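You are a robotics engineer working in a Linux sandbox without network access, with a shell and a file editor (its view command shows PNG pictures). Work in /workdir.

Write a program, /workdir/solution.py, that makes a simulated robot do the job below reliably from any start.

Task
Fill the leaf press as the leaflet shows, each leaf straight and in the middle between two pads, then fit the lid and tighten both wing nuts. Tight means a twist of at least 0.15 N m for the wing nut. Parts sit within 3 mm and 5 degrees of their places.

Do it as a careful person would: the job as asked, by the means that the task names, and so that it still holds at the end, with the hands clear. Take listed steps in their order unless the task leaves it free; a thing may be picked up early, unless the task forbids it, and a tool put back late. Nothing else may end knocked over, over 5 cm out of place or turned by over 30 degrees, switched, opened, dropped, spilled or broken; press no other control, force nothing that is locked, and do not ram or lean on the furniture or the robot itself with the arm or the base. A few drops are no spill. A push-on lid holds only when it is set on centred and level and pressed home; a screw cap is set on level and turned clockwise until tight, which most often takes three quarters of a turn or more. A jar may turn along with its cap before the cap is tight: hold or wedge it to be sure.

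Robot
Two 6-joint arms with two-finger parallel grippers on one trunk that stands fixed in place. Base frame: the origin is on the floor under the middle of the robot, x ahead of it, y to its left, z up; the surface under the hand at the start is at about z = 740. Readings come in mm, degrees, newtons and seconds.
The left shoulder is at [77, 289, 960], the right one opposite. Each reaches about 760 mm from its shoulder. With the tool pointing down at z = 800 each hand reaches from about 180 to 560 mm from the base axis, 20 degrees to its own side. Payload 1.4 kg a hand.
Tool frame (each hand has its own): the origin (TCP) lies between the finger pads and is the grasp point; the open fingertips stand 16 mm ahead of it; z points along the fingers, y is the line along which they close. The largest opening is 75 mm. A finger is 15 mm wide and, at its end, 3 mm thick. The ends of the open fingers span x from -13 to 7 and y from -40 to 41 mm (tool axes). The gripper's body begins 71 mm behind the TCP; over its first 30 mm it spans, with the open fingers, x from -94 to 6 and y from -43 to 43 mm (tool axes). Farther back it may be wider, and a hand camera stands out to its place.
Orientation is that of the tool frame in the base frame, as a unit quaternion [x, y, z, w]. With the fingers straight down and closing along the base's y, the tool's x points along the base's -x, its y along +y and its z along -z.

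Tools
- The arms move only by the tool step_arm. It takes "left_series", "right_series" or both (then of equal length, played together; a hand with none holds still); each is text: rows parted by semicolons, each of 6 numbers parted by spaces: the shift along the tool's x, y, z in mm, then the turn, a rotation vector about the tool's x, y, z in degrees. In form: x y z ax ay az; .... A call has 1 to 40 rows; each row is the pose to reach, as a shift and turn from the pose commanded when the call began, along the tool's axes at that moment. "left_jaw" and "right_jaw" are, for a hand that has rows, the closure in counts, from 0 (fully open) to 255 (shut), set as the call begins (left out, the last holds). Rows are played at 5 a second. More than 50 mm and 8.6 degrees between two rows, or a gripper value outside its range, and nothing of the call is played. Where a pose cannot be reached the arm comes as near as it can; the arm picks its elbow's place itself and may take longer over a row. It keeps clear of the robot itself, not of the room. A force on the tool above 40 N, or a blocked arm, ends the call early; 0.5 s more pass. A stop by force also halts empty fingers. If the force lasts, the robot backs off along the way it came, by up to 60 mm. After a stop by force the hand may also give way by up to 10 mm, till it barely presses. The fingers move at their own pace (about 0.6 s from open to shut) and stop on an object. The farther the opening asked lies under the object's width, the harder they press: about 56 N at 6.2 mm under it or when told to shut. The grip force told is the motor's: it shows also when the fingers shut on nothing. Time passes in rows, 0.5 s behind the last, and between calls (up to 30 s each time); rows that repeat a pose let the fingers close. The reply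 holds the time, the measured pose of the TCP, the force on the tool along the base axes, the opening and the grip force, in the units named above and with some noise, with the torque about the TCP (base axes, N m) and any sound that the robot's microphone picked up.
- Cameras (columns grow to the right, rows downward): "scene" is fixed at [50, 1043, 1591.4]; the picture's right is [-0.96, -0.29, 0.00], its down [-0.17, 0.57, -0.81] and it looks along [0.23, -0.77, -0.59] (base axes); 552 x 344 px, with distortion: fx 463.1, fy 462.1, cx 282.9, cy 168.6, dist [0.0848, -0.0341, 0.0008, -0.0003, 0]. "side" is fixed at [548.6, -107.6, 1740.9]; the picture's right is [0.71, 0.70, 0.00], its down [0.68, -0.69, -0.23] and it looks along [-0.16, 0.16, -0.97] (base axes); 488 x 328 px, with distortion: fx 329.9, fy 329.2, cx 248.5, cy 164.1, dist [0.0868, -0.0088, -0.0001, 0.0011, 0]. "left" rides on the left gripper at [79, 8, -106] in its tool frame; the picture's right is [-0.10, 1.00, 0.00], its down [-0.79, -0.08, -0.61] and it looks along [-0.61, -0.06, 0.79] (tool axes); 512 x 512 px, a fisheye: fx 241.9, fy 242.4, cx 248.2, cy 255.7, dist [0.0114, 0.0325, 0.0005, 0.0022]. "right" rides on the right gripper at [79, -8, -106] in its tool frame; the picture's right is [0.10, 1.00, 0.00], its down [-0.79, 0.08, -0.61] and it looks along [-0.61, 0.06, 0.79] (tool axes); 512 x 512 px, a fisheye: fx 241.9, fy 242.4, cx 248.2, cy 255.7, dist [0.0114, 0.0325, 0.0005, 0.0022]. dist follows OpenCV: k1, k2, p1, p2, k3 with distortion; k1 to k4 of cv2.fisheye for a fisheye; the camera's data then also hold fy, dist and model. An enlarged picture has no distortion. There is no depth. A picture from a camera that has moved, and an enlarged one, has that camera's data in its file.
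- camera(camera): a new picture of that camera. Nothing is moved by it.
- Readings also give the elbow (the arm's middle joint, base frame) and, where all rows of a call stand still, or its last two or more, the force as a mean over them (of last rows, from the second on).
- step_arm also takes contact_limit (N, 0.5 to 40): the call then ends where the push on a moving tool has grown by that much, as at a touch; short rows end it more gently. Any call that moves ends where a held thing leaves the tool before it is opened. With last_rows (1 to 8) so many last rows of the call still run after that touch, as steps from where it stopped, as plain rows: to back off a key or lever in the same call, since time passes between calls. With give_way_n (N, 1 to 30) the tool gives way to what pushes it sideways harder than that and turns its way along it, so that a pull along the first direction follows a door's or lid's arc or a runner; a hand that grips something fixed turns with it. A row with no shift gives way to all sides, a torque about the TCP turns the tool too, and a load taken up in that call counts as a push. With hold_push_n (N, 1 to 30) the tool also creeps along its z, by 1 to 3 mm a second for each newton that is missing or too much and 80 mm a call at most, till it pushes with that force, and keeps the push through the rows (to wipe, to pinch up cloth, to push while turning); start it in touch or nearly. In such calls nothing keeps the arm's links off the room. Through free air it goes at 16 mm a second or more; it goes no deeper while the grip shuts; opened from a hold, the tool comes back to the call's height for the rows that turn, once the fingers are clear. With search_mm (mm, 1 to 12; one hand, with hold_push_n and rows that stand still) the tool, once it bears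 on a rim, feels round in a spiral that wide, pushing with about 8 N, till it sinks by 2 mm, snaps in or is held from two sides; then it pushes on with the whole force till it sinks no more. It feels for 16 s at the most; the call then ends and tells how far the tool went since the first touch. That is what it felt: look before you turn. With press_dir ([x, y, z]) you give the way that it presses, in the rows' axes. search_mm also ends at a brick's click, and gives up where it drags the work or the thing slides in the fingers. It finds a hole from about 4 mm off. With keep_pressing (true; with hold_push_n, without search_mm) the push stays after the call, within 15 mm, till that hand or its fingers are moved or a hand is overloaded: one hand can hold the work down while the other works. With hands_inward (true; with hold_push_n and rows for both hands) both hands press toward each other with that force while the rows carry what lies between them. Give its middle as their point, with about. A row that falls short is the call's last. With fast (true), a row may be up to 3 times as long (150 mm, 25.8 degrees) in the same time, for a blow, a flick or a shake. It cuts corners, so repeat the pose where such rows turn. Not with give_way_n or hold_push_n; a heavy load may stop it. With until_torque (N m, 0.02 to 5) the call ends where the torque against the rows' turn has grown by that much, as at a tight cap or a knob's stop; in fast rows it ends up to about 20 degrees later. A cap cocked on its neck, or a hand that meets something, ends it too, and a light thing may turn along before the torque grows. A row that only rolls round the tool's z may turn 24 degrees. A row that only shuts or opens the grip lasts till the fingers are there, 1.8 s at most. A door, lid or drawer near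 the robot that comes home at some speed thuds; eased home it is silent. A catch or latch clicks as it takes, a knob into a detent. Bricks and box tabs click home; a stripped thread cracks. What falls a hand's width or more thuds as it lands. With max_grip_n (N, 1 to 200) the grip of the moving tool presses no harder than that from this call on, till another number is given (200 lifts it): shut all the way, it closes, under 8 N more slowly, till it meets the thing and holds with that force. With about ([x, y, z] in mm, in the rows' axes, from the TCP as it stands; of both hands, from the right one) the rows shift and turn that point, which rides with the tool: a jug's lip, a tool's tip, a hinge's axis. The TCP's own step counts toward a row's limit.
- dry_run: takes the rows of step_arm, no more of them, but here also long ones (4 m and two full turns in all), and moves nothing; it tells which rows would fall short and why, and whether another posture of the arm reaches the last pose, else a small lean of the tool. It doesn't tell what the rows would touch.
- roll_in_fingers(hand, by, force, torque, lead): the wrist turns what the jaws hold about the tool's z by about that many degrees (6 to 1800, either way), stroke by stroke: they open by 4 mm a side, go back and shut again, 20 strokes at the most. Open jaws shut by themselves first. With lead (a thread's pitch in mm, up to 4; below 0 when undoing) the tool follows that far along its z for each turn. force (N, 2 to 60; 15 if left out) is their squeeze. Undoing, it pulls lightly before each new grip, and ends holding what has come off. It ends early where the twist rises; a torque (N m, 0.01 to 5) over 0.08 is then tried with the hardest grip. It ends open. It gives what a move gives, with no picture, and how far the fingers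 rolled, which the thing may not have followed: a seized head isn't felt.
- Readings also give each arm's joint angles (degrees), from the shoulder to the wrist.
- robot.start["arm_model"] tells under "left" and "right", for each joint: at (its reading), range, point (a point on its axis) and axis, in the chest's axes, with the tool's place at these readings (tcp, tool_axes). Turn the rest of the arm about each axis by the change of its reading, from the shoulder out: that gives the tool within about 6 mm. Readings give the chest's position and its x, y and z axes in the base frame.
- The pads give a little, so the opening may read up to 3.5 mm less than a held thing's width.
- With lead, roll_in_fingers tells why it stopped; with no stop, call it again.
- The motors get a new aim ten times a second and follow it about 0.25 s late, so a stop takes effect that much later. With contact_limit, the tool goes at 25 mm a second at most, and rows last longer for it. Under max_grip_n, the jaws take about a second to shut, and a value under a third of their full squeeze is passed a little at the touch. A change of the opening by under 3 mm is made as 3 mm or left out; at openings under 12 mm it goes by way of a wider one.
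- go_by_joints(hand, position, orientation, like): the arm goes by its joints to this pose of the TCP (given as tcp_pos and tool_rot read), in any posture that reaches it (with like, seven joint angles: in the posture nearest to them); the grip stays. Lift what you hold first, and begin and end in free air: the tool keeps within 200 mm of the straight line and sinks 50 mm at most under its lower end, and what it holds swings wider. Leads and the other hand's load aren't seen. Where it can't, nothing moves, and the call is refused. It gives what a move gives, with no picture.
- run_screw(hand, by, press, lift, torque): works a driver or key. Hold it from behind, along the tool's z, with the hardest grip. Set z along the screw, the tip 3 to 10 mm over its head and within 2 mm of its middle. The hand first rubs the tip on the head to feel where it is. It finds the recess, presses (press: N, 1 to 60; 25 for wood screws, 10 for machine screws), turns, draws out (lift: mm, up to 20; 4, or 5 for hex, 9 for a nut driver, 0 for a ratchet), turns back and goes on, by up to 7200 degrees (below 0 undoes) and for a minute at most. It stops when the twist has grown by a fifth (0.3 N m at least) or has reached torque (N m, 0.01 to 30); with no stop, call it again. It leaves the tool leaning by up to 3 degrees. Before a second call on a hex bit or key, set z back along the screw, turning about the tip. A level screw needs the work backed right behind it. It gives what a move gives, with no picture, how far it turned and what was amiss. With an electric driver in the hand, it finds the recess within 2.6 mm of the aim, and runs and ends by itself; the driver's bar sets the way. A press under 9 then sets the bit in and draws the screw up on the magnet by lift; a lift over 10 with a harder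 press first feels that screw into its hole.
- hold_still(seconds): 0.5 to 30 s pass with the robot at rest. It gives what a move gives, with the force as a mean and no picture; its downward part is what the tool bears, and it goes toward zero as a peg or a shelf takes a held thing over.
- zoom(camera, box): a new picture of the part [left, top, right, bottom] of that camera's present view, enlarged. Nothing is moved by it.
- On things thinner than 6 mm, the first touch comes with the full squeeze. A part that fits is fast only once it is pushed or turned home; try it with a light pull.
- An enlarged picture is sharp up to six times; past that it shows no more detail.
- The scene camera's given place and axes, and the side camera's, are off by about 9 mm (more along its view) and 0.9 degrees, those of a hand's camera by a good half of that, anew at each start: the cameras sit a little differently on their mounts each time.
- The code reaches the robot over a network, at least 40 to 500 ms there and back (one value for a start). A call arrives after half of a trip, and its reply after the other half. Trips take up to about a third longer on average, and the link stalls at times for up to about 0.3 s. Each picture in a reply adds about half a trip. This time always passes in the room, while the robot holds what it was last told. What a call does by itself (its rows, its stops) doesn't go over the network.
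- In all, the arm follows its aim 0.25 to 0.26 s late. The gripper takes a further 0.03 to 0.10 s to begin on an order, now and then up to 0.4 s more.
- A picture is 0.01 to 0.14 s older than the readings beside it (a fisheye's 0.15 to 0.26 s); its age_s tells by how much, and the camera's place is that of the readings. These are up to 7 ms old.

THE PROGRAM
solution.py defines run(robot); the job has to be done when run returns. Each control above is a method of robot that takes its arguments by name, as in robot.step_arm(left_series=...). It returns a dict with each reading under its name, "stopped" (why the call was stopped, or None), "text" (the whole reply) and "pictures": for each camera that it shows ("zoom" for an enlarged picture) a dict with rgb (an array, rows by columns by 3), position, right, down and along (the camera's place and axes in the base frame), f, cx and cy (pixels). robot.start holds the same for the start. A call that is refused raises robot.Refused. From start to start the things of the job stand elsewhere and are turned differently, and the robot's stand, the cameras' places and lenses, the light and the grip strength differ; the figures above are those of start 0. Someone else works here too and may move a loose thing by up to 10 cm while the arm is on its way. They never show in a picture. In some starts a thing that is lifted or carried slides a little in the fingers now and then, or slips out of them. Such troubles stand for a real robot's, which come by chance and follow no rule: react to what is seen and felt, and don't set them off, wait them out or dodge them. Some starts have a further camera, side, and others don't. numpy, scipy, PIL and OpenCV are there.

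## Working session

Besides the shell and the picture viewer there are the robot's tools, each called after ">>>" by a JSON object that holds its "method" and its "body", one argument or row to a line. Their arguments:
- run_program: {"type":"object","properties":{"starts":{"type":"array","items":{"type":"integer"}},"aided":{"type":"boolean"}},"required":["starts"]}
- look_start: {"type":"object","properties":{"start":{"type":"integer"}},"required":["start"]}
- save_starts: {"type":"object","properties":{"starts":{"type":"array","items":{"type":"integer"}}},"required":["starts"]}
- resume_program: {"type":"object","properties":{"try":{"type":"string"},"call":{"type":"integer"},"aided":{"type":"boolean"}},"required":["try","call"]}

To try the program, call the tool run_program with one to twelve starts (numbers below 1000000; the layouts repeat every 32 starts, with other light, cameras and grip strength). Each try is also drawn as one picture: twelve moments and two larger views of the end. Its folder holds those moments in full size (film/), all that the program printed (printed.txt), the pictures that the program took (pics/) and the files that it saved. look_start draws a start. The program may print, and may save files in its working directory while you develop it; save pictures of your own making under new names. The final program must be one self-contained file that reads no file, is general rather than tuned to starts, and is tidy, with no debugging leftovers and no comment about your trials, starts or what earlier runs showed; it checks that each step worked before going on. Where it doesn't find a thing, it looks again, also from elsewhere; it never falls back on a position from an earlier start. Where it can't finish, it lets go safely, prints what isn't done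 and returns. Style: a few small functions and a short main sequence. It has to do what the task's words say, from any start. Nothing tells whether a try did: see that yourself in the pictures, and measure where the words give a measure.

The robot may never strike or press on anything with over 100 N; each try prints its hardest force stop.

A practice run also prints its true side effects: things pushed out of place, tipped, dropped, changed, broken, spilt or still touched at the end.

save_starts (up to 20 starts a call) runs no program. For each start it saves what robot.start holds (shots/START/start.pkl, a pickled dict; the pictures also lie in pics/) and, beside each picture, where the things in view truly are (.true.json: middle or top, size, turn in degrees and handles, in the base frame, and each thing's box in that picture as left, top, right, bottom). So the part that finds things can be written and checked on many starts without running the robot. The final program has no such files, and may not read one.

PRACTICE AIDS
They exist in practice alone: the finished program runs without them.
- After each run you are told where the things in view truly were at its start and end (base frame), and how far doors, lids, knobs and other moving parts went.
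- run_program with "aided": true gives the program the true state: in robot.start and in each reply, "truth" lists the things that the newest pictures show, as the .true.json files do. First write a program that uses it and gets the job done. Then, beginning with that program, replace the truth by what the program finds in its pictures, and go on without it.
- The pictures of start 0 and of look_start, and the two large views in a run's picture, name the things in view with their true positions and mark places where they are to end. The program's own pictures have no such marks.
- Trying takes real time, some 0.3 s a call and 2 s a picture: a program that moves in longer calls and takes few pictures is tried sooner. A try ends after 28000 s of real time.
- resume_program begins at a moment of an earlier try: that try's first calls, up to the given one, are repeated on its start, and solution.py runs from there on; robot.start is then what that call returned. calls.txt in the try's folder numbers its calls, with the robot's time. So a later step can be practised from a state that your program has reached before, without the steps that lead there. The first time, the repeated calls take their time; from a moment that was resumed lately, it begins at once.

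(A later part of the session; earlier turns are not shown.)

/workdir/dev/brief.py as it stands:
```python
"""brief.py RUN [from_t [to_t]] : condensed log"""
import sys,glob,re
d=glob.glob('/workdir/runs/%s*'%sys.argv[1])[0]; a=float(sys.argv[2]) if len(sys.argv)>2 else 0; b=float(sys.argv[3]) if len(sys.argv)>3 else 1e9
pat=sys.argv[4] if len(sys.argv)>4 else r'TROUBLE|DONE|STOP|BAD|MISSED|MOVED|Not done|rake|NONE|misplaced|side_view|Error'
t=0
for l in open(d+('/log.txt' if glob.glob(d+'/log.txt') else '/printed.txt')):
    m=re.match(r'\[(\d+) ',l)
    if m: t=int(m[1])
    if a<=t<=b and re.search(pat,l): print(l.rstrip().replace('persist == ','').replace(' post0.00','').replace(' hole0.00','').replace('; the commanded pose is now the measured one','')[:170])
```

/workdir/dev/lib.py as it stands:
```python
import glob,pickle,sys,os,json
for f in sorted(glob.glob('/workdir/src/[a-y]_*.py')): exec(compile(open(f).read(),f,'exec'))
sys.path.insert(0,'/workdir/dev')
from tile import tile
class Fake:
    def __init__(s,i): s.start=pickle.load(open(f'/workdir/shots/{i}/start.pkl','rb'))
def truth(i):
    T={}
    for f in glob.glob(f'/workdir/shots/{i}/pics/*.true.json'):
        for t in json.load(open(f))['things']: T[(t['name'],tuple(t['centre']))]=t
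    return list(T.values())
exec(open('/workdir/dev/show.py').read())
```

View /workdir/runs/026_start10/film.png

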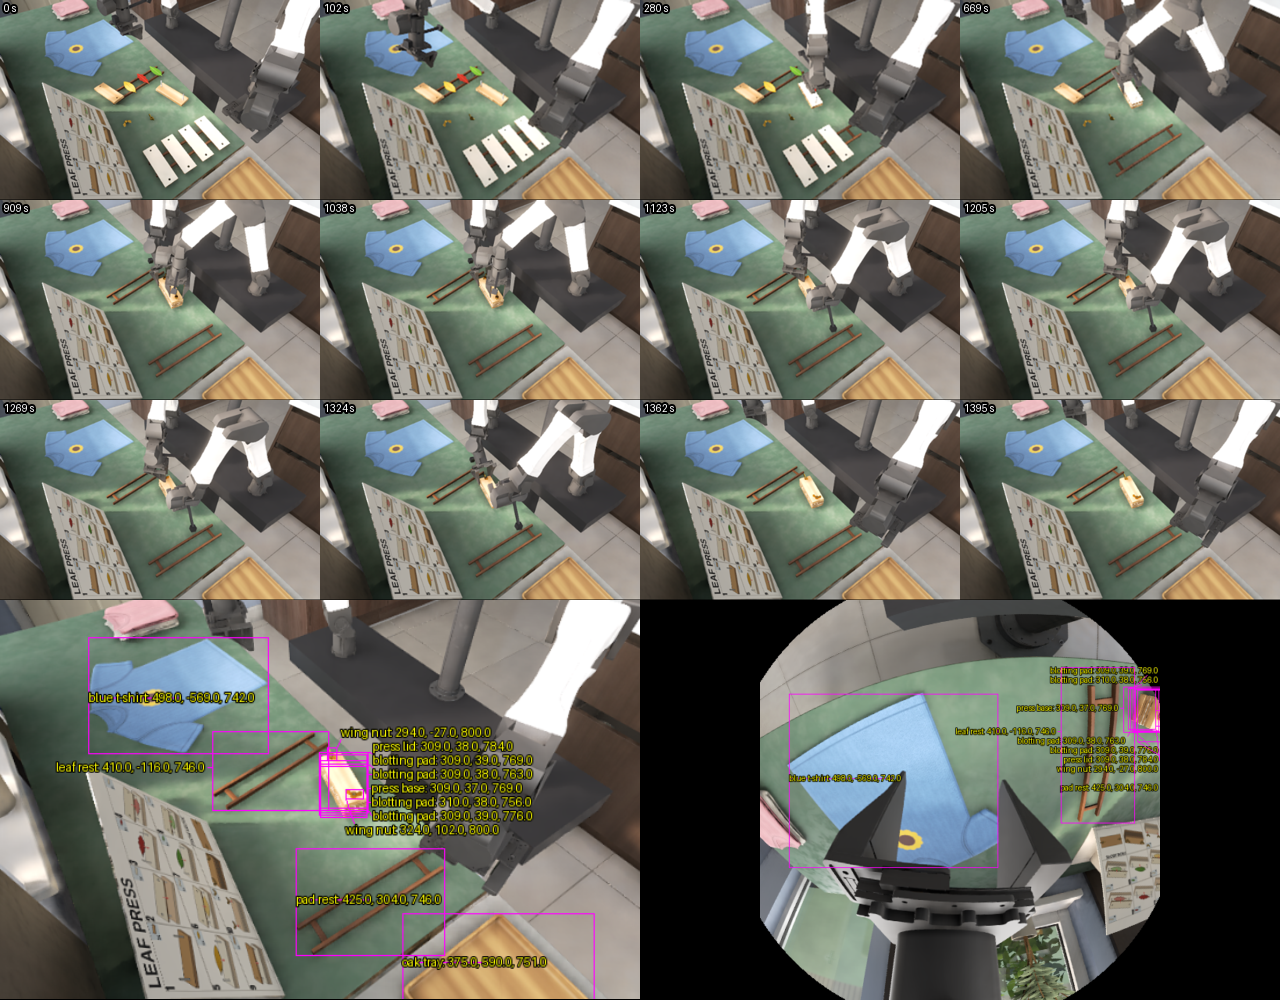

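```bash
cd /workdir; grep -E "turn_about" runs/026_start10/log.txt | cut -c1-200; grep -hE "turn_about" runs/025_start{1,6,8}/log.txt | grep -v " -18[0-9] " | tail -40 | cut -c1-160
```

```text
[907 p7] turn_about left -184 yaw-131 F[ 0.3  0.5 -0.5] M[-0.08 -0.04  0.03] w13.9
[923 p9] turn_about left -182 yaw-131 F[1.  0.3 0.5] M[0.09 0.12 0.04] w13.6
[939 p11] turn_about left -181 yaw-131 F[ 0.6  1.5 -0.1] M[-0.06 -0.09 -0.01] w13.6
[955 p13] turn_about left -181 yaw-132 F[ 1.6 -1.2  0.1] M[0.02 0.02 0.04] w13.9
[971 p15] turn_about left -179 yaw-131 F[0.8 0.5 0.2] M[-0.05 -0.06  0.03] w13.6
[987 p17] turn_about left -182 yaw-131 F[0.8 0.8 0.6] M[-0.01 -0.03  0.02] w13.9
[1005 p19] turn_about left -181 yaw-132 F[ 1.1 -1.7 -1.2] M[0.08 0.06 0.02] w13.9
[1021 p21] turn_about left -181 yaw-131 F[ 0.1  0.4 -0.1] M[-0.06 -0.05  0.03] w13.6
[1037 p23] turn_about left -181 yaw-132 F[0.5 0.1 1.1] M[0.05 0.08 0.05] w13.6
[1052 p25] turn_about left -181 yaw-131 F[ 0.1 -0.6 -0.5] M[-0.07  0.01  0.01] w13.9
[1068 p27] turn_about left -181 yaw-131 F[1.1 0.2 0.4] M[0.07 0.09 0.04] w13.9
[1094 p32] turn_about right -15 yaw34 F[ 0.2  0.5 -0.4] M[-0.02  0.02  0.07] w53.9
[1106 p33] turn_about right -78 yaw-43 F[ 0.3  0.9 -1. ] M[ 0.1  -0.06  0.01] w13.9
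[1122 p35] turn_about right -181 yaw-43 F[ 0.8  1.8 -0.1] M[-0.01 -0.01  0.04] w13.9
[1138 p37] turn_about right -181 yaw-43 F[ 1.3  1.2 -0.6] M[0.07 0.02 0.04] w13.9
[1154 p39] turn_about right -180 yaw-43 F[-0.2  0.1  0.4] M[ 0.02 -0.01  0.02] w13.9
[1172 p41] turn_about right -180 yaw-43 F[-1.1  0.8  0.4] M[ 0.04 -0.09  0.  ] w13.9
[1188 p43] turn_about right -181 yaw-43 F[0.2 1.5 1. ] M[-0.02 -0.01  0.04] w13.9
[1204 p45] turn_about right -181 yaw-43 F[0.8 1.4 0.7] M[ 0.05 -0.02  0.05] w13.9
[1220 p47] turn_about right -182 yaw-43 F[ 2.7  2.5 -0.6] M[-0.1   0.14  0.03] w13.9
[1235 p49] turn_about right -180 yaw-43 F[1.8 1.4 1.2] M[-0.08  0.08  0.03] w13.9
[1252 p51] turn_about right -181 yaw-43 F[0.4 1.9 0.4] M[ 0.13 -0.06  0.05] w13.9
[1267 p53] turn_about right -181 yaw-43 F[-0.4  0.2  0.4] M[ 0.06 -0.1   0.03] w13.9
[1285 p55] turn_about right -181 yaw-43 F[0.4 0.6 0.2] M[ 0.07 -0.05  0.07] w13.9
[1298 p57] turn_about right -183 yaw68 F[-0.4  0.4  1.2] M[-0.01 -0.11 -0.04] w13.0
[1299 p57] turn_about right -112 yaw67 F[0.6 0.8 2.4] M[-0.01 -0.16  0.01] w13.0
[1346 p63] turn_about left -178 yaw-59 F[ 0.3  0.9 -0.2] M[-0.18  0.07 -0.08] w13.0
[1347 p63] turn_about left -73 yaw-66 F[ 0.2  1.5 -0.7] M[-0.17  0.05 -0.09] w13.0
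[1248 p168] turn_about right -17 yaw39 F[ 0.6  1.  -0.3] M[0.   0.02 0.01] w53.5
[1257 p169] turn_about right -76 yaw-38 F[ 1.1  2.1 -2.2] M[-0.03 -0.02 -0.01] w13.9
[1589 p187] turn_about right -25 yaw-13 F[-0.8  0.5 -0.5] M[-0.24  0.1   0.  ] w13.2
[1652 p191] turn_about left -149 yaw22 F[1.  0.1 0.1] M[-0.15 -0.04  0.01] w13.2
[1366 p193] turn_about left -164 yaw38 F[ 1.1 -0.1  0.3] M[-0.13 -0.13  0.01] w13.0
[1395 p195] turn_about right -5 yaw45 F[-0.3  1.1  0.5] M[ 0.04  0.04 -0.01] w53.8
[1406 p196] turn_about right -88 yaw-44 F[ 0.7  1.8 -0.5] M[-0.07  0.11  0.  ] w13.8
[1680 p212] turn_about right -111 yaw67 F[ 0.   1.6 -0.1] M[ 0.05 -0.16  0.01] w13.0
[1718 p215] turn_about left -163 yaw38 F[1.4 0.1 0.4] M[-0.1  -0.09  0.01] w13.0
[1327 p218] turn_about left -160 yaw29 F[ 0.8 -1.2 -0.4] M[-0.11  0.05  0.01] w13.1
[1365 p221] turn_about right -95 yaw-55 F[ 0.9  1.5 -1.6] M[-0.04  0.05  0.04] w13.9
[1687 p239] turn_about right -40 yaw-16 F[-1.3 -1.6 -0.5] M[-0.17  0.03  0.01] w13.0
[1724 p242] turn_about left -179 yaw28 F[ 0.8  1.1 -0.3] M[-0.17 -0.15 -0.02] w13.0
[1725 p242] turn_about left -159 yaw26 F[ 0.8 -0.1 -0.9] M[-0.23 -0.11  0.  ] w13.0
```

```bash
cd /workdir; for r in 025_start1 025_start6 025_start8 025_start10 025_start0 025_start29; do echo == $r; grep -E "leaf" runs/$r/log.txt | grep -E "lay_leaf|misplaced|pick|plan_move" | cut -c1-170; done
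```

```text
== 025_start1
[307 p59] plan_move red leaf (353.1 -67.2 751.6 y-89.3 t0.0) right at9 tilt-10 -> (294.3 92.0 758.5 y-99.6 t0.0)
[321 p60] pick red leaf w38.2
[337 p64] lay_leaf before release [-0.3  0.   7.9 -0.3 -0.2  0.1]
[341 p65] misplaced red leaf OK [-0.32 -0.77 -0.76 -0.48  0.17  0.06] s0.99 r0.12 post0.00 hole0.00
[419 p76] plan_move yellow leaf (437.7 -67.0 749.6 y-89.3 t0.0) right at2 tilt0 -> (293.8 91.4 766.5 y-99.8 t0.0)
[436 p77] pick yellow leaf w38.9
[469 p85] lay_leaf before release [-0.  -0.4  8.6  0.2  0.2 -0. ]
[474 p86] misplaced yellow leaf OK [-0.26 -1.63 -2.23 -0.66  1.3   0.13] s1.00 r0.10 post0.00 hole0.00
[546 p97] plan_move green leaf (268.2 -69.4 753.3 y-89.3 t0.0) right at-3 tilt-10 -> (294.2 91.5 772.4 y-99.7 t0.0)
[563 p98] pick green leaf w38.6
[582 p103] lay_leaf before release [ 0.4  0.6  7.1  0.2 -0.3 -0.1]
[586 p104] misplaced green leaf OK [ 0.21 -0.08 -0.33 -0.23  0.49 -0.09] s1.00 r0.09 post0.00 hole0.00
== 025_start6
[275 p58] plan_move red leaf (409.4 -79.7 750.8 y-92.5 t0.0) right at6 tilt0 -> (319.6 80.8 759.9 y-90.5 t0.0)
[291 p59] pick red leaf w38.5
[318 p65] lay_leaf before release [ 1.   0.4 11.9 -0.2  0.1  0.3]
[322 p66] misplaced red leaf OK [ 1.03  0.05 -0.02 -0.97  0.3   0.12] s0.97 r0.15 post0.00 hole0.00
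[400 p78] plan_move yellow leaf (494.0 -85.4 749.3 y-92.7 t0.0) right at2 tilt0 -> (319.4 80.3 766.5 y-90.6 t0.0)
[416 p79] pick yellow leaf w38.7
[454 p86] TROUBLE in lay_leaf : the yellow leaf cannot be brought over the middle of the press
[467 p88] plan_move yellow leaf (493.0 -86.2 749.6 y-93.4 t0.0) right at2 tilt0 -> (319.3 80.2 765.5 y-90.6 t0.0)
[484 p89] pick yellow leaf w39.0
[505 p94] lay_leaf before release [-0.3  0.6 12.9  1.9  0.3  0.1]
[509 p95] misplaced yellow leaf BAD [ 0.31  2.25 -1.4  -0.69  1.29  0.08] s0.99 r0.11 post0.00 hole0.00
[520 p96] plan_move yellow leaf (322.0 79.0 763.5 y-90.7 t0.0) left at2 tilt0 -> (316.0 81.3 766.0 y-90.0 t0.0)
[541 p97] TROUBLE in pick : the yellow leaf is not between the fingers
[557 p99] plan_move yellow leaf (319.5 79.3 759.1 y-90.4 t0.0) left at2 tilt0 -> (316.0 81.3 766.0 y-90.0 t0.0)
[579 p100] pick yellow leaf w38.7
[598 p105] lay_leaf before release [ 0.6  0.   1.5  0.5 -0.  -0.3]
[603 p106] misplaced yellow leaf OK [ 0.57  1.77 -2.29  0.53 -1.15  0.24] s0.99 r0.10 post0.00 hole0.00
[678 p119] plan_move green leaf (324.4 -78.5 750.2 y-93.1 t0.0) right at-3 tilt-10 -> (318.7 79.8 771.9 y-90.2 t0.0)
[691 p120] pick green leaf w39.3
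[711 p125] lay_leaf before release [-0.7 -0.6  9.2  0.2 -0.   0. ]
[715 p126] misplaced green leaf OK [-0.7  -1.36  0.35 -0.45  0.29 -0.16] s1.00 r0.10 post0.00 hole0.00
== 025_start8
[260 p58] plan_move red leaf (462.1 -176.1 752.5 y-77.2 t0.0) right at6 tilt0 -> (370.2 12.7 759.6 y90.4 t0.0)
[276 p59] pick red leaf w38.2
[304 p65] lay_leaf before release [-0.7 -0.7  8.9 -0.2 -0.1 -0. ]
[308 p66] misplaced red leaf BAD [-0.9  -2.6  -0.63  0.07 -0.3  -0.39] s0.97 r0.14 post0.00 hole0.00
[318 p67] plan_move red leaf (373.3 12.3 759.3 y90.3 t0.0) left at6 tilt0 -> (367.2 15.1 759.3 y91.1 t0.0)
[332 p68] pick red leaf w38.2
[350 p73] lay_leaf before release [-0.1  0.2  0.9 -0.3 -0.1 -0.3]
[354 p74] misplaced red leaf OK [ 0.03  0.03 -0.72  0.03  0.48 -0.39] s0.97 r0.15 post0.00 hole0.00
[421 p86] plan_move yellow leaf (544.9 -158.3 751.6 y-77.8 t0.0) right at2 tilt0 -> (369.2 13.2 765.7 y90.8 t0.0)
[438 p87] pick yellow leaf w38.9
[455 p91] lay_leaf before release [-0.2 -0.7 10.5  0.4  0.6  0. ]
[460 p92] misplaced yellow leaf BAD [-0.47 -2.52 -2.3   0.11 -1.25  0.38] s0.99 r0.11 post0.00 hole0.00
[470 p93] plan_move yellow leaf (370.7 11.0 764.3 y90.4 t0.0) left at2 tilt0 -> (364.6 14.2 765.7 y90.8 t0.0)
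[486 p94] pick yellow leaf w38.9
[499 p98] lay_leaf before release [ 0.4  0.6 -2.3  0.3  0.4  0.2]
[503 p99] misplaced yellow leaf OK [ 0.7   0.37 -2.45 -0.42  1.67  0.03] s1.00 r0.10 post0.00 hole0.00
[571 p111] plan_move green leaf (379.3 -195.6 752.2 y-77.6 t0.0) right at-6 tilt0 -> (365.8 12.4 772.3 y90.4 t0.0)
[588 p112] pick green leaf w38.9
[616 p118] lay_leaf before release [ 0.7  0.6  8.  -0.1  0.1  0.2]
[620 p119] misplaced green leaf OK [ 0.66  0.42 -0.25  0.48 -0.12  0.51] s1.00 r0.10 post0.00 hole0.00
== 025_start10
[256 p58] plan_move red leaf (357.9 -121.8 750.5 y-81.6 t0.0) right at6 tilt0 -> (303.1 39.1 759.5 y79.9 t0.0)
[271 p59] pick red leaf w38.3
[282 p62] TROUBLE in lay_leaf : the red leaf cannot be brought over the middle of the press
[298 p64] plan_move red leaf (353.9 -119.7 750.9 y-76.5 t0.0) right at6 tilt0 -> (303.4 39.5 758.8 y80.2 t0.0)
[314 p65] pick red leaf w38.3
[335 p70] lay_leaf before release [ 1.  -0.1  9.3 -0.4 -0.   0.1]
[338 p71] misplaced red leaf OK [ 0.87  0.66 -1.01  0.36 -0.37 -0.27] s0.99 r0.13 post0.00 hole0.00
[402 p82] plan_move yellow leaf (439.7 -110.4 749.3 y-82.0 t0.0) right at2 tilt0 -> (303.8 37.3 766.3 y79.7 t0.0)
[418 p83] pick yellow leaf w38.6
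[455 p90] TROUBLE in lay_leaf : the yellow leaf cannot be brought over the middle of the press
[471 p92] plan_move yellow leaf (436.3 -111.9 749.1 y-83.1 t0.0) right at2 tilt0 -> (302.9 39.3 765.9 y80.2 t0.0)
[487 p93] pick yellow leaf w38.9
[518 p100] lay_leaf before release [ 1.   1.   9.4  0.3 -0.3  0.2]
[522 p101] misplaced yellow leaf OK [ 0.75  0.22 -2.2   0.12 -1.15  0.8 ] s0.99 r0.11 post0.00 hole0.00
[579 p112] plan_move green leaf (273.5 -136.1 752.4 y-81.8 t0.0) right at-6 tilt0 -> (304.1 37.7 772.1 y79.8 t0.0)
[593 p113] pick green leaf w38.9
[614 p118] lay_leaf before release [ 0.3 -1.   8.7  0.5 -0.4  0.4]
[617 p119] misplaced green leaf OK [-0.   -0.9  -0.04  0.5  -0.21  0.23] s1.00 r0.10 post0.00 hole0.00
== 025_start0
[359 p69] plan_move red leaf (360.1 -97.2 752.4 y-105.5 t0.0) right at9 tilt-10 -> (423.5 30.7 759.6 y-89.9 t0.0)
[375 p70] pick red leaf w38.1
[393 p75] lay_leaf before release [-0.1 -0.3  8.1  0.  -0.3  0.3]
[398 p76] misplaced red leaf OK [ 0.48 -0.92 -0.6  -0.33  0.04  0.16] s0.96 r0.15 post0.00 hole0.00
[477 p88] plan_move yellow leaf (442.8 -121.7 751.6 y-105.6 t0.0) right at5 tilt-10 -> (423.9 30.7 765.2 y-90.1 t0.0)
[494 p89] pick yellow leaf w38.8
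[521 p95] lay_leaf before release [-0.4 -0.8  7.4 -0.9  0.6 -0.1]
[526 p96] misplaced yellow leaf OK [ 0.29 -0.54 -2.79 -0.44  1.26 -0.06] s1.00 r0.09 post0.00 hole0.00
[603 p107] plan_move green leaf (278.7 -74.9 754.5 y-105.8 t0.0) right at-3 tilt-10 -> (423.8 30.7 772.0 y-90.1 t0.0)
[619 p108] pick green leaf w38.8
[634 p112] lay_leaf before release [ 0.   0.3  5.7 -0.5  0.2 -0.1]
[638 p113] misplaced green leaf OK [-0.27  0.63 -1.08 -0.07  0.4   0.33] s1.00 r0.10 post0.00 hole0.00
== 025_start29
[216 p49] plan_move red leaf (463.1 -184.8 751.3 y-81.1 t0.0) right at6 tilt0 -> (408.3 20.8 759.0 y73.0 t0.0)
[231 p50] pick red leaf w38.2
[270 p57] TROUBLE in lay_leaf : the red leaf cannot be brought over the middle of the press
[288 p59] plan_move red leaf (460.9 -183.8 751.6 y-81.2 t0.0) right at6 tilt0 -> (406.9 21.8 758.5 y73.2 t0.0)
[305 p60] pick red leaf w38.2
[333 p66] lay_leaf before release [-0.5 -0.6  8.9 -0.6  0.   0.3]
[337 p67] misplaced red leaf OK [-0.72 -1.08 -1.23  0.8   0.01  0.01] s1.00 r0.12 post0.00 hole0.00
[403 p78] plan_move yellow leaf (547.8 -172.0 750.5 y-82.1 t0.0) right at2 tilt0 -> (407.1 21.2 765.3 y72.9 t0.0)
[420 p79] pick yellow leaf w38.6
[443 p84] lay_leaf before release [-0.2 -0.2  8.5 -0.3 -0.3  0.1]
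[448 p85] misplaced yellow leaf OK [-0.65 -0.43 -2.9   0.25 -1.07 -0.16] s0.99 r0.11 post0.00 hole0.00
[507 p96] plan_move green leaf (380.4 -196.9 752.6 y-81.4 t0.0) right at-6 tilt0 -> (407.3 21.5 771.5 y73.0 t0.0)
[524 p97] pick green leaf w38.9
[539 p101] lay_leaf before release [-0.6  0.2  7.8 -0.1  0.3  0.3]
[543 p102] misplaced green leaf OK [-0.81  0.35 -0.39  0.57 -0.15  0.41] s0.99 r0.10 post0.00 hole0.00
```

```bash
cd /workdir; python3 -c "
from PIL import Image
ims=[Image.open(f'runs/025_start{k}/film.png').crop((0,600,640,1000)) for k in (10,1,6,8)]
o=Image.new('RGB',(1280,800))
for i,im in enumerate(ims): o.paste(im,(640*(i%2),400*(i//2)))
o.save('view/t.png')
"; for k in 1 6 8; do echo == $k; grep -E "stroke" runs/025_start$k/log.txt | awk '{print $4,$6,$7,$8,$9}' | tr '\n' ';'; echo; done
```

```text
== 1
left 0.51 (281.5 164.8 796.8;left 1.01 (283.2 164.6 796.2;left 1.51 (282.4 165.2 795.4;left 2.01 (282.5 166.7 794.9;left 2.51 (283.3 166.6 794.9;left 3.01 (282.1 166.7 794.7;left 3.51 (282.3 167.0 793.6;left 4.01 (282.4 166.9 792.9;left 4.52 (283.0 167.1 792.4;left 5.02 (282.1 167.5 792.6;left 5.52 (282.4 167.7 792.2;left 6.02 (281.3 167.4 791.4;left 6.52 (281.3 168.0 790.1;left 7.02 (282.1 167.1 790.2;left 7.52 (281.7 167.2 789.4;right 0.21 (281.2 31.5 797.0;right 0.71 (280.3 30.6 795.4;right 1.22 (281.5 32.0 794.8;right 1.72 (280.9 31.5 794.7;right 2.22 (281.5 30.6 793.9;right 2.72 (281.2 30.6 793.5;right 3.22 (280.1 31.1 793.6;right 3.72 (278.0 30.5 793.1;right 4.22 (279.4 30.3 791.9;right 4.72 (278.6 30.4 791.7;right 5.22 (278.6 29.9 791.1;right 5.72 (278.9 30.6 790.3;right 6.22 (279.1 30.1 790.0;right 6.72 (279.0 30.2 789.3;right 7.23 (279.4 30.3 789.2;right 7.73 (278.7 30.5 788.4;right 8.23 (277.1 31.6 788.6;right 8.73 (276.7 30.4 787.7;right 9.17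 TIGHT  ;left 8.02 (278.9 164.9 789.4;left 8.11 TIGHT  ;
== 6
left 0.51 (320.7 147.2 797.5;left 1.01 (320.9 147.2 796.0;left 1.51 (321.6 147.1 795.6;left 2.01 (321.7 147.1 795.0;left 2.52 (320.9 147.3 794.7;left 3.02 (321.9 148.5 794.1;left 3.52 (321.6 147.8 793.8;left 4.02 (321.6 148.1 793.2;left 4.52 (322.1 148.3 792.7;left 5.02 (321.4 148.5 792.3;left 5.52 (322.0 148.4 792.5;left 6.02 (322.9 149.4 791.5;left 6.08 TIGHT  ;right 0.24 (323.2 15.0 798.0;right 0.74 (322.0 14.0 796.5;right 1.24 (322.0 13.1 796.7;right 1.75 (320.8 12.9 796.4;right 2.25 (321.4 12.4 795.8;right 2.75 (321.7 13.0 795.0;right 3.25 (321.6 12.8 794.3;right 3.75 (320.7 12.2 794.0;right 4.25 (321.7 12.8 793.1;right 4.75 (321.9 12.3 793.0;right 5.25 (321.8 12.6 792.7;right 5.75 (321.8 12.7 791.6;right 6.26 (321.5 12.8 790.9;right 6.76 (320.8 12.5 790.7;right 7.26 (320.5 12.4 790.3;right 7.76 (321.1 12.7 790.0;right 7.95 TIGHT  ;left 6.15 TIGHT  ;
== 8
left 0.50 (364.5 81.7 798.8;left 1.00 (364.6 82.1 797.3;left 1.51 (365.3 81.6 796.4;left 2.01 (364.8 82.2 796.1;left 2.51 (365.0 82.3 795.6;left 3.01 (364.6 82.6 795.0;left 3.51 (364.4 82.5 794.8;left 4.01 (363.8 83.3 794.7;left 4.51 (364.1 82.8 793.7;left 5.01 (363.5 82.9 793.1;left 5.51 (363.9 82.7 793.1;left 6.02 (363.1 83.7 792.2;left 6.08 TIGHT  ;right 0.26 (362.5 -55.2 798.2;right 0.76 (362.5 -55.4 797.6;right 1.27 (363.6 -56.2 797.3;right 1.77 (362.0 -55.7 796.3;right 2.27 (363.1 -56.1 796.1;right 2.77 (363.8 -55.6 796.2;right 3.27 (364.3 -55.0 795.6;right 3.77 (365.3 -56.4 794.8;right 4.28 (364.2 -56.6 794.3;right 4.78 (365.1 -56.8 793.8;right 5.28 (365.7 -56.6 792.9;right 5.77 (365.7 -56.6 792.5;right 6.28 (364.8 -56.7 791.8;right 6.78 (364.3 -56.7 791.5;right 7.28 (363.3 -57.1 791.3;right 7.78 (363.5 -56.8 790.4;right 8.28 (362.5 -57.2 789.9;right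 8.78 (361.6 -57.2 789.5;right 9.18 TIGHT  ;left 6.14 TIGHT  ;
```

View /workdir/view/t.png

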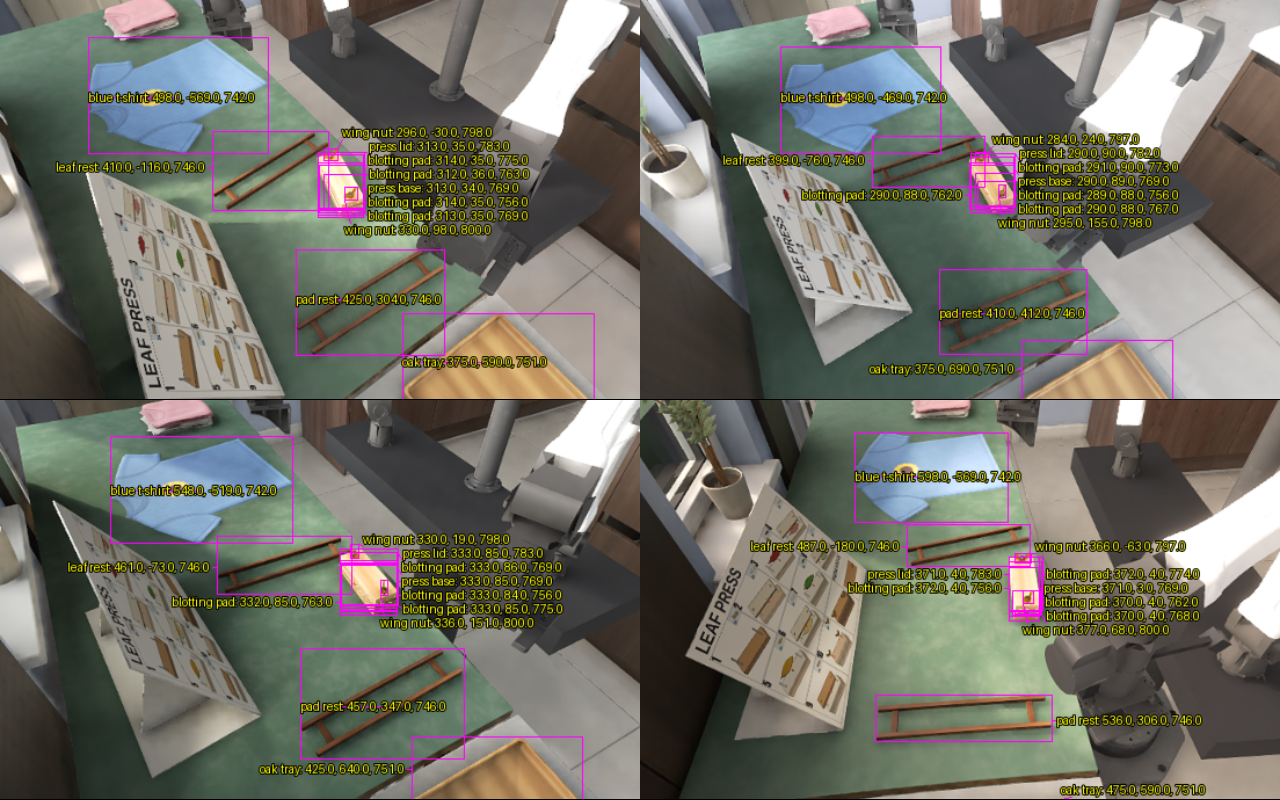

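```bash
cd /workdir; python3 dev/brief.py 025_start10 270 283 . ; echo; python3 dev/brief.py 025_start10 418 456 .; echo; python3 dev/brief.py 025_start6 416 455 .; echo;  python3 dev/brief.py 025_start29 231 271 .; cat dev/fits.py
```

```text
[271 p59] pick red leaf w38.3
[273 p60] measure_load [-0.08 -0.38  0.28 -0.56 -0.25  0.02] w38.3 s0.97 r0.15
[280 p61] sight_press right (303.4 39.5 742.3 y80.2 t0.0) top(302.7 39.8 744.4 y80.2 t0.3) s1.00 bolts 0.62 tip1.00 off[ 0.2  0.8  1.7 -0.1]
[280 p61] measure_load [-1.96 -0.27 -1.83  0.26 -1.37  4.71] w38.0 s0.96 r0.17
[282 p62] sight_press right MISSED top(301.8 39.9 744.3 y80.2 t0.5) s0.98 bolts 0.88 tip0.49 off[-1.8  0.9  2.9  0.1]
[282 p62] TROUBLE in lay_leaf : the red leaf cannot be brought over the middle of the press
[282 p62] Trying again, because the red leaf cannot be brought over the middle of the press.

[418 p83] pick yellow leaf w38.6
[420 p84] measure_load [-0.78 -1.23  1.   -0.14 -0.72 -0.9 ] w38.6 s0.97 r0.12
[427 p85] sight_press right (303.6 38.0 742.0 y80.1 t0.0) top(303.2 36.2 746.8 y80.1 t1.6) s0.99 bolts 0.47 tip1.00 off[-1.8  0.1  4.8  0. ]
[427 p85] measure_load [ 1.32  0.1  -2.99 -0.2  -2.37 -0.19] w38.6 s0.95 r0.15
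[429 p86] sight_press right (303.0 38.2 741.9 y80.0 t0.0) top(302.8 36.5 746.6 y79.9 t1.3) s0.98 bolts 0.98 tip0.91 off[-1.7 -0.1  4.7 -0.1]
[429 p86] measure_load [-0.05  0.08 -0.    3.24  0.67 -0.15] w38.6 s0.95 r0.16
[434 p87] sight_press right (302.8 38.7 741.8 y80.0 t0.0) top(302.5 36.9 746.8 y79.8 t1.7) s0.99 bolts 0.95 tip0.83 off[-1.9 -0.1  5.1 -0.2]
[434 p87] measure_load [-0.18 -0.03  0.34  0.19  0.46 -0.07] w38.6 s0.94 r0.17
[439 p88] sight_press right (302.9 39.1 742.4 y80.0 t0.0) top(302.3 37.3 746.3 y79.6 t1.4) s0.97 bolts 0.96 tip0.86 off[-1.7  0.2  3.6 -0.4]
[439 p88] measure_load [-0.02 -0.03  0.32 -0.69  0.54 -0.03] w38.6 s0.94 r0.16
[444 p89] sight_press right (303.7 38.6 742.5 y80.0 t0.0) top(303.1 37.2 747.0 y79.9 t1.7) s0.99 bolts 0.98 tip0.94 off[-1.3  0.3  4.2 -0. ]
[444 p89] measure_load [-0.06  0.05  0.12  0.83  0.02 -0.17] w38.6 s0.94 r0.17
[450 p90] sight_press right (302.9 39.3 742.9 y80.2 t0.0) top(303.4 37.4 745.6 y79.9 t1.6) s0.98 bolts 0.95 tip0.80 off[-1.4 -1.   2.2 -0.3]
[450 p90] measure_load [ 0.08  0.02 -0.22 -0.27 -0.24 -0.06] w38.6 s0.93 r0.18
[455 p90] TROUBLE in lay_leaf : the yellow leaf cannot be brought over the middle of the press
[455 p90] Trying again, because the yellow leaf cannot be brought over the middle of the press.

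[416 p79] pick yellow leaf w38.7
[417 p80] measure_load [-0.65 -2.07  0.87 -2.5   1.05 -0.74] w38.7 s0.95 r0.15
[422 p81] sight_press right (320.5 80.8 743.0 y89.5 t0.0) top(321.6 80.0 744.9 y89.7 t0.1) s1.00 bolts 0.98 tip1.00 off[-0.8 -1.1  1.2  0.2]
[422 p81] measure_load [-0.96 -0.19 -2.39 -3.14  1.6  -0.11] w38.7 s0.88 r0.23
[424 p82] sight_press right (319.1 80.6 742.4 y89.5 t0.0) top(320.2 79.8 744.5 y89.7 t0.1) s0.99 bolts 0.93 tip0.89 off[-0.7 -1.1  1.8  0.2]
[424 p82] measure_load [ 0.52 -0.04  1.01 -0.62 -1.81 -0.01] w38.7 s0.79 r0.30
[430 p83] sight_press right (318.5 81.0 740.5 y89.5 t0.0) top(319.9 80.2 743.9 y89.7 t0.0) s0.98 bolts 0.90 tip0.97 off[-1.2 -1.4  4.3  0.1]
[430 p83] measure_load [ 0.07 -0.    0.06  0.43 -0.02  0.06] w38.7 s0.77 r0.31
[436 p84] sight_press right (319.5 80.3 741.6 y89.3 t0.0) top(321.5 79.1 745.1 y89.5 t2.1) s0.98 bolts 0.93 tip0.91 off[-1.2 -2.   3.8  0.1]
[436 p84] measure_load [ 0.02  0.01  0.1  -0.66 -0.15 -0.07] w38.7 s0.85 r0.24
[442 p85] sight_press right (318.1 80.7 740.4 y89.3 t0.0) top(320.1 79.7 745.4 y89.6 t2.7) s0.98 bolts 0.88 tip0.89 off[-1.4 -2.   5.8  0.3]
[442 p85] measure_load [ 0.13 -0.03  0.23  0.22 -0.24 -0.04] w38.7 s0.78 r0.29
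[448 p86] sight_press right (319.3 80.2 742.5 y89.4 t0.0) top(321.1 79.4 745.5 y89.6 t2.8) s0.96 bolts 0.87 tip0.81 off[-0.6 -1.8  2.8  0.2]
[448 p86] measure_load [-0.1   0.04 -0.33  0.17  0.41  0.05] w38.7 s0.82 r0.27
[454 p86] TROUBLE in lay_leaf : the yellow leaf cannot be brought over the middle of the press
[454 p86] Trying again, because the yellow leaf cannot be brought over the middle of the press.

[231 p50] pick red leaf w38.2
[232 p51] measure_load [-0.93 -0.07  1.36 -0.19 -0.47 -0.35] w38.2 s0.98 r0.13
[240 p52] sight_press right (409.2 20.9 742.4 y73.5 t0.0) top(409.0 20.1 745.6 y73.5 t0.1) s1.00 bolts 0.93 tip0.92 off[-1.   0.1  0.8  0. ]
[240 p52] measure_load [ 1.    0.1  -1.78  0.45 -1.19 -0.07] w38.2 s0.95 r0.16
[242 p53] sight_press right (407.3 21.1 741.8 y73.5 t0.0) top(406.8 19.8 742.5 y73.6 t0.7) s0.99 bolts 0.98 tip0.92 off[-1.4  0.1  1.1  0.1]
[242 p53] measure_load [-0.15 -0.03  0.22 -0.09  0.56 -0.  ] w38.2 s0.97 r0.15
[248 p54] sight_press right (407.0 21.0 741.3 y73.4 t0.0) top(406.8 19.9 743.0 y73.6 t0.6) s0.99 bolts 0.97 tip0.86 off[-1.4  0.   2.4  0.1]
[248 p54] measure_load [-0.06  0.03 -0.03 -0.1   0.    0.08] w38.2 s0.98 r0.15
[254 p55] sight_press right (407.1 21.3 742.0 y73.3 t0.0) top(406.6 19.9 743.2 y73.4 t0.4) s0.99 bolts 0.91 tip0.58 off[-1.4 -0.   1.6  0.1]
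[254 p55] measure_load [-0.09  0.01  0.09  0.15  0.05 -0.03] w38.2 s0.98 r0.15
[259 p56] sight_press right (406.5 21.5 741.5 y73.4 t0.0) top(406.2 20.3 743.0 y73.5 t0.6) s0.99 bolts 0.98 tip0.89 off[-1.3 -0.1  1.9  0.1]
[259 p56] measure_load [ 0.12 -0.01 -0.11  0.07 -0.03  0.01] w38.2 s0.99 r0.15
[265 p57] sight_press right (406.9 21.8 742.0 y73.2 t0.0) top(406.4 20.3 743.6 y73.4 t0.4) s0.99 bolts 0.91 tip0.57 off[-1.4 -0.   1.7  0.1]
[265 p57] measure_load [-0.16 -0.01  0.23  0.01  0.12  0.  ] w38.2 s0.99 r0.14
[270 p57] TROUBLE in lay_leaf : the red leaf cannot be brought over the middle of the press
[270 p57] Trying again, because the red leaf cannot be brought over the middle of the press.
exec(open('/workdir/dev/lib.py').read())
def load_fits(d):
    pics=[p for p in sorted(glob.glob(d+'/pics/*.png'),key=lambda p:int(os.path.basename(p).split('_')[0])) if int(os.path.basename(p).split('_')[0])>0]
    out=[]
    with open(d+'/fits.pkl','rb') as f:
        while 1:
            try: r=pickle.load(f)
            except EOFError: break
            r['file']=pics[r['n']-1] if r['n']<=len(pics) else None; out.append(r)
    return out,pics
def view_of(r):
    rgb=cv2.imread(r['file'])[...,::-1]; v=View(dict(r['lens'],rgb=rgb),r['camera']); v.blind=np.unpackbits(r['blind'])[:rgb.shape[0]*rgb.shape[1]].reshape(rgb.shape[:2])
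    sh=Shape(**{k:x for k,x in r['shape'].items() if k not in ('points','spacing')}); return v,sh
if __name__=='__main__':
    d=glob.glob('/workdir/runs/%s*'%sys.argv[1])[0]; F,pics=load_fits(d); ims=[]
    for n in map(int,sys.argv[2:]):
        rs=[r for r in F if r['n']==n]; im=None
        if not rs: im=cv2.imread(pics[n-1])
        for mat in dict.fromkeys(r['shape']['material'] for r in rs):
            r=max((r for r in rs if r['shape']['material']==mat),key=lambda r:r['score']); v,sh=view_of(r); f=Fit(r['pose'],r['matched']); im=show(v,sh,f,im)
        cv2.putText(im,'p%d'%n,(4,20),0,.7,(0,255,255),2); ims.append(im)
    k=len(ims); tile(ims,'/workdir/view/t.png',min(k,3 if k<7 else 4),1.0 if k<3 else .8 if k<7 else .6)
```

```bash
cd /workdir; python3 dev/fits.py 025_start6 81 83 85 95; cp view/t.png view/t1.png; python3 dev/fits.py 025_start10 62 87 90 101
```

```text
(no output)
```

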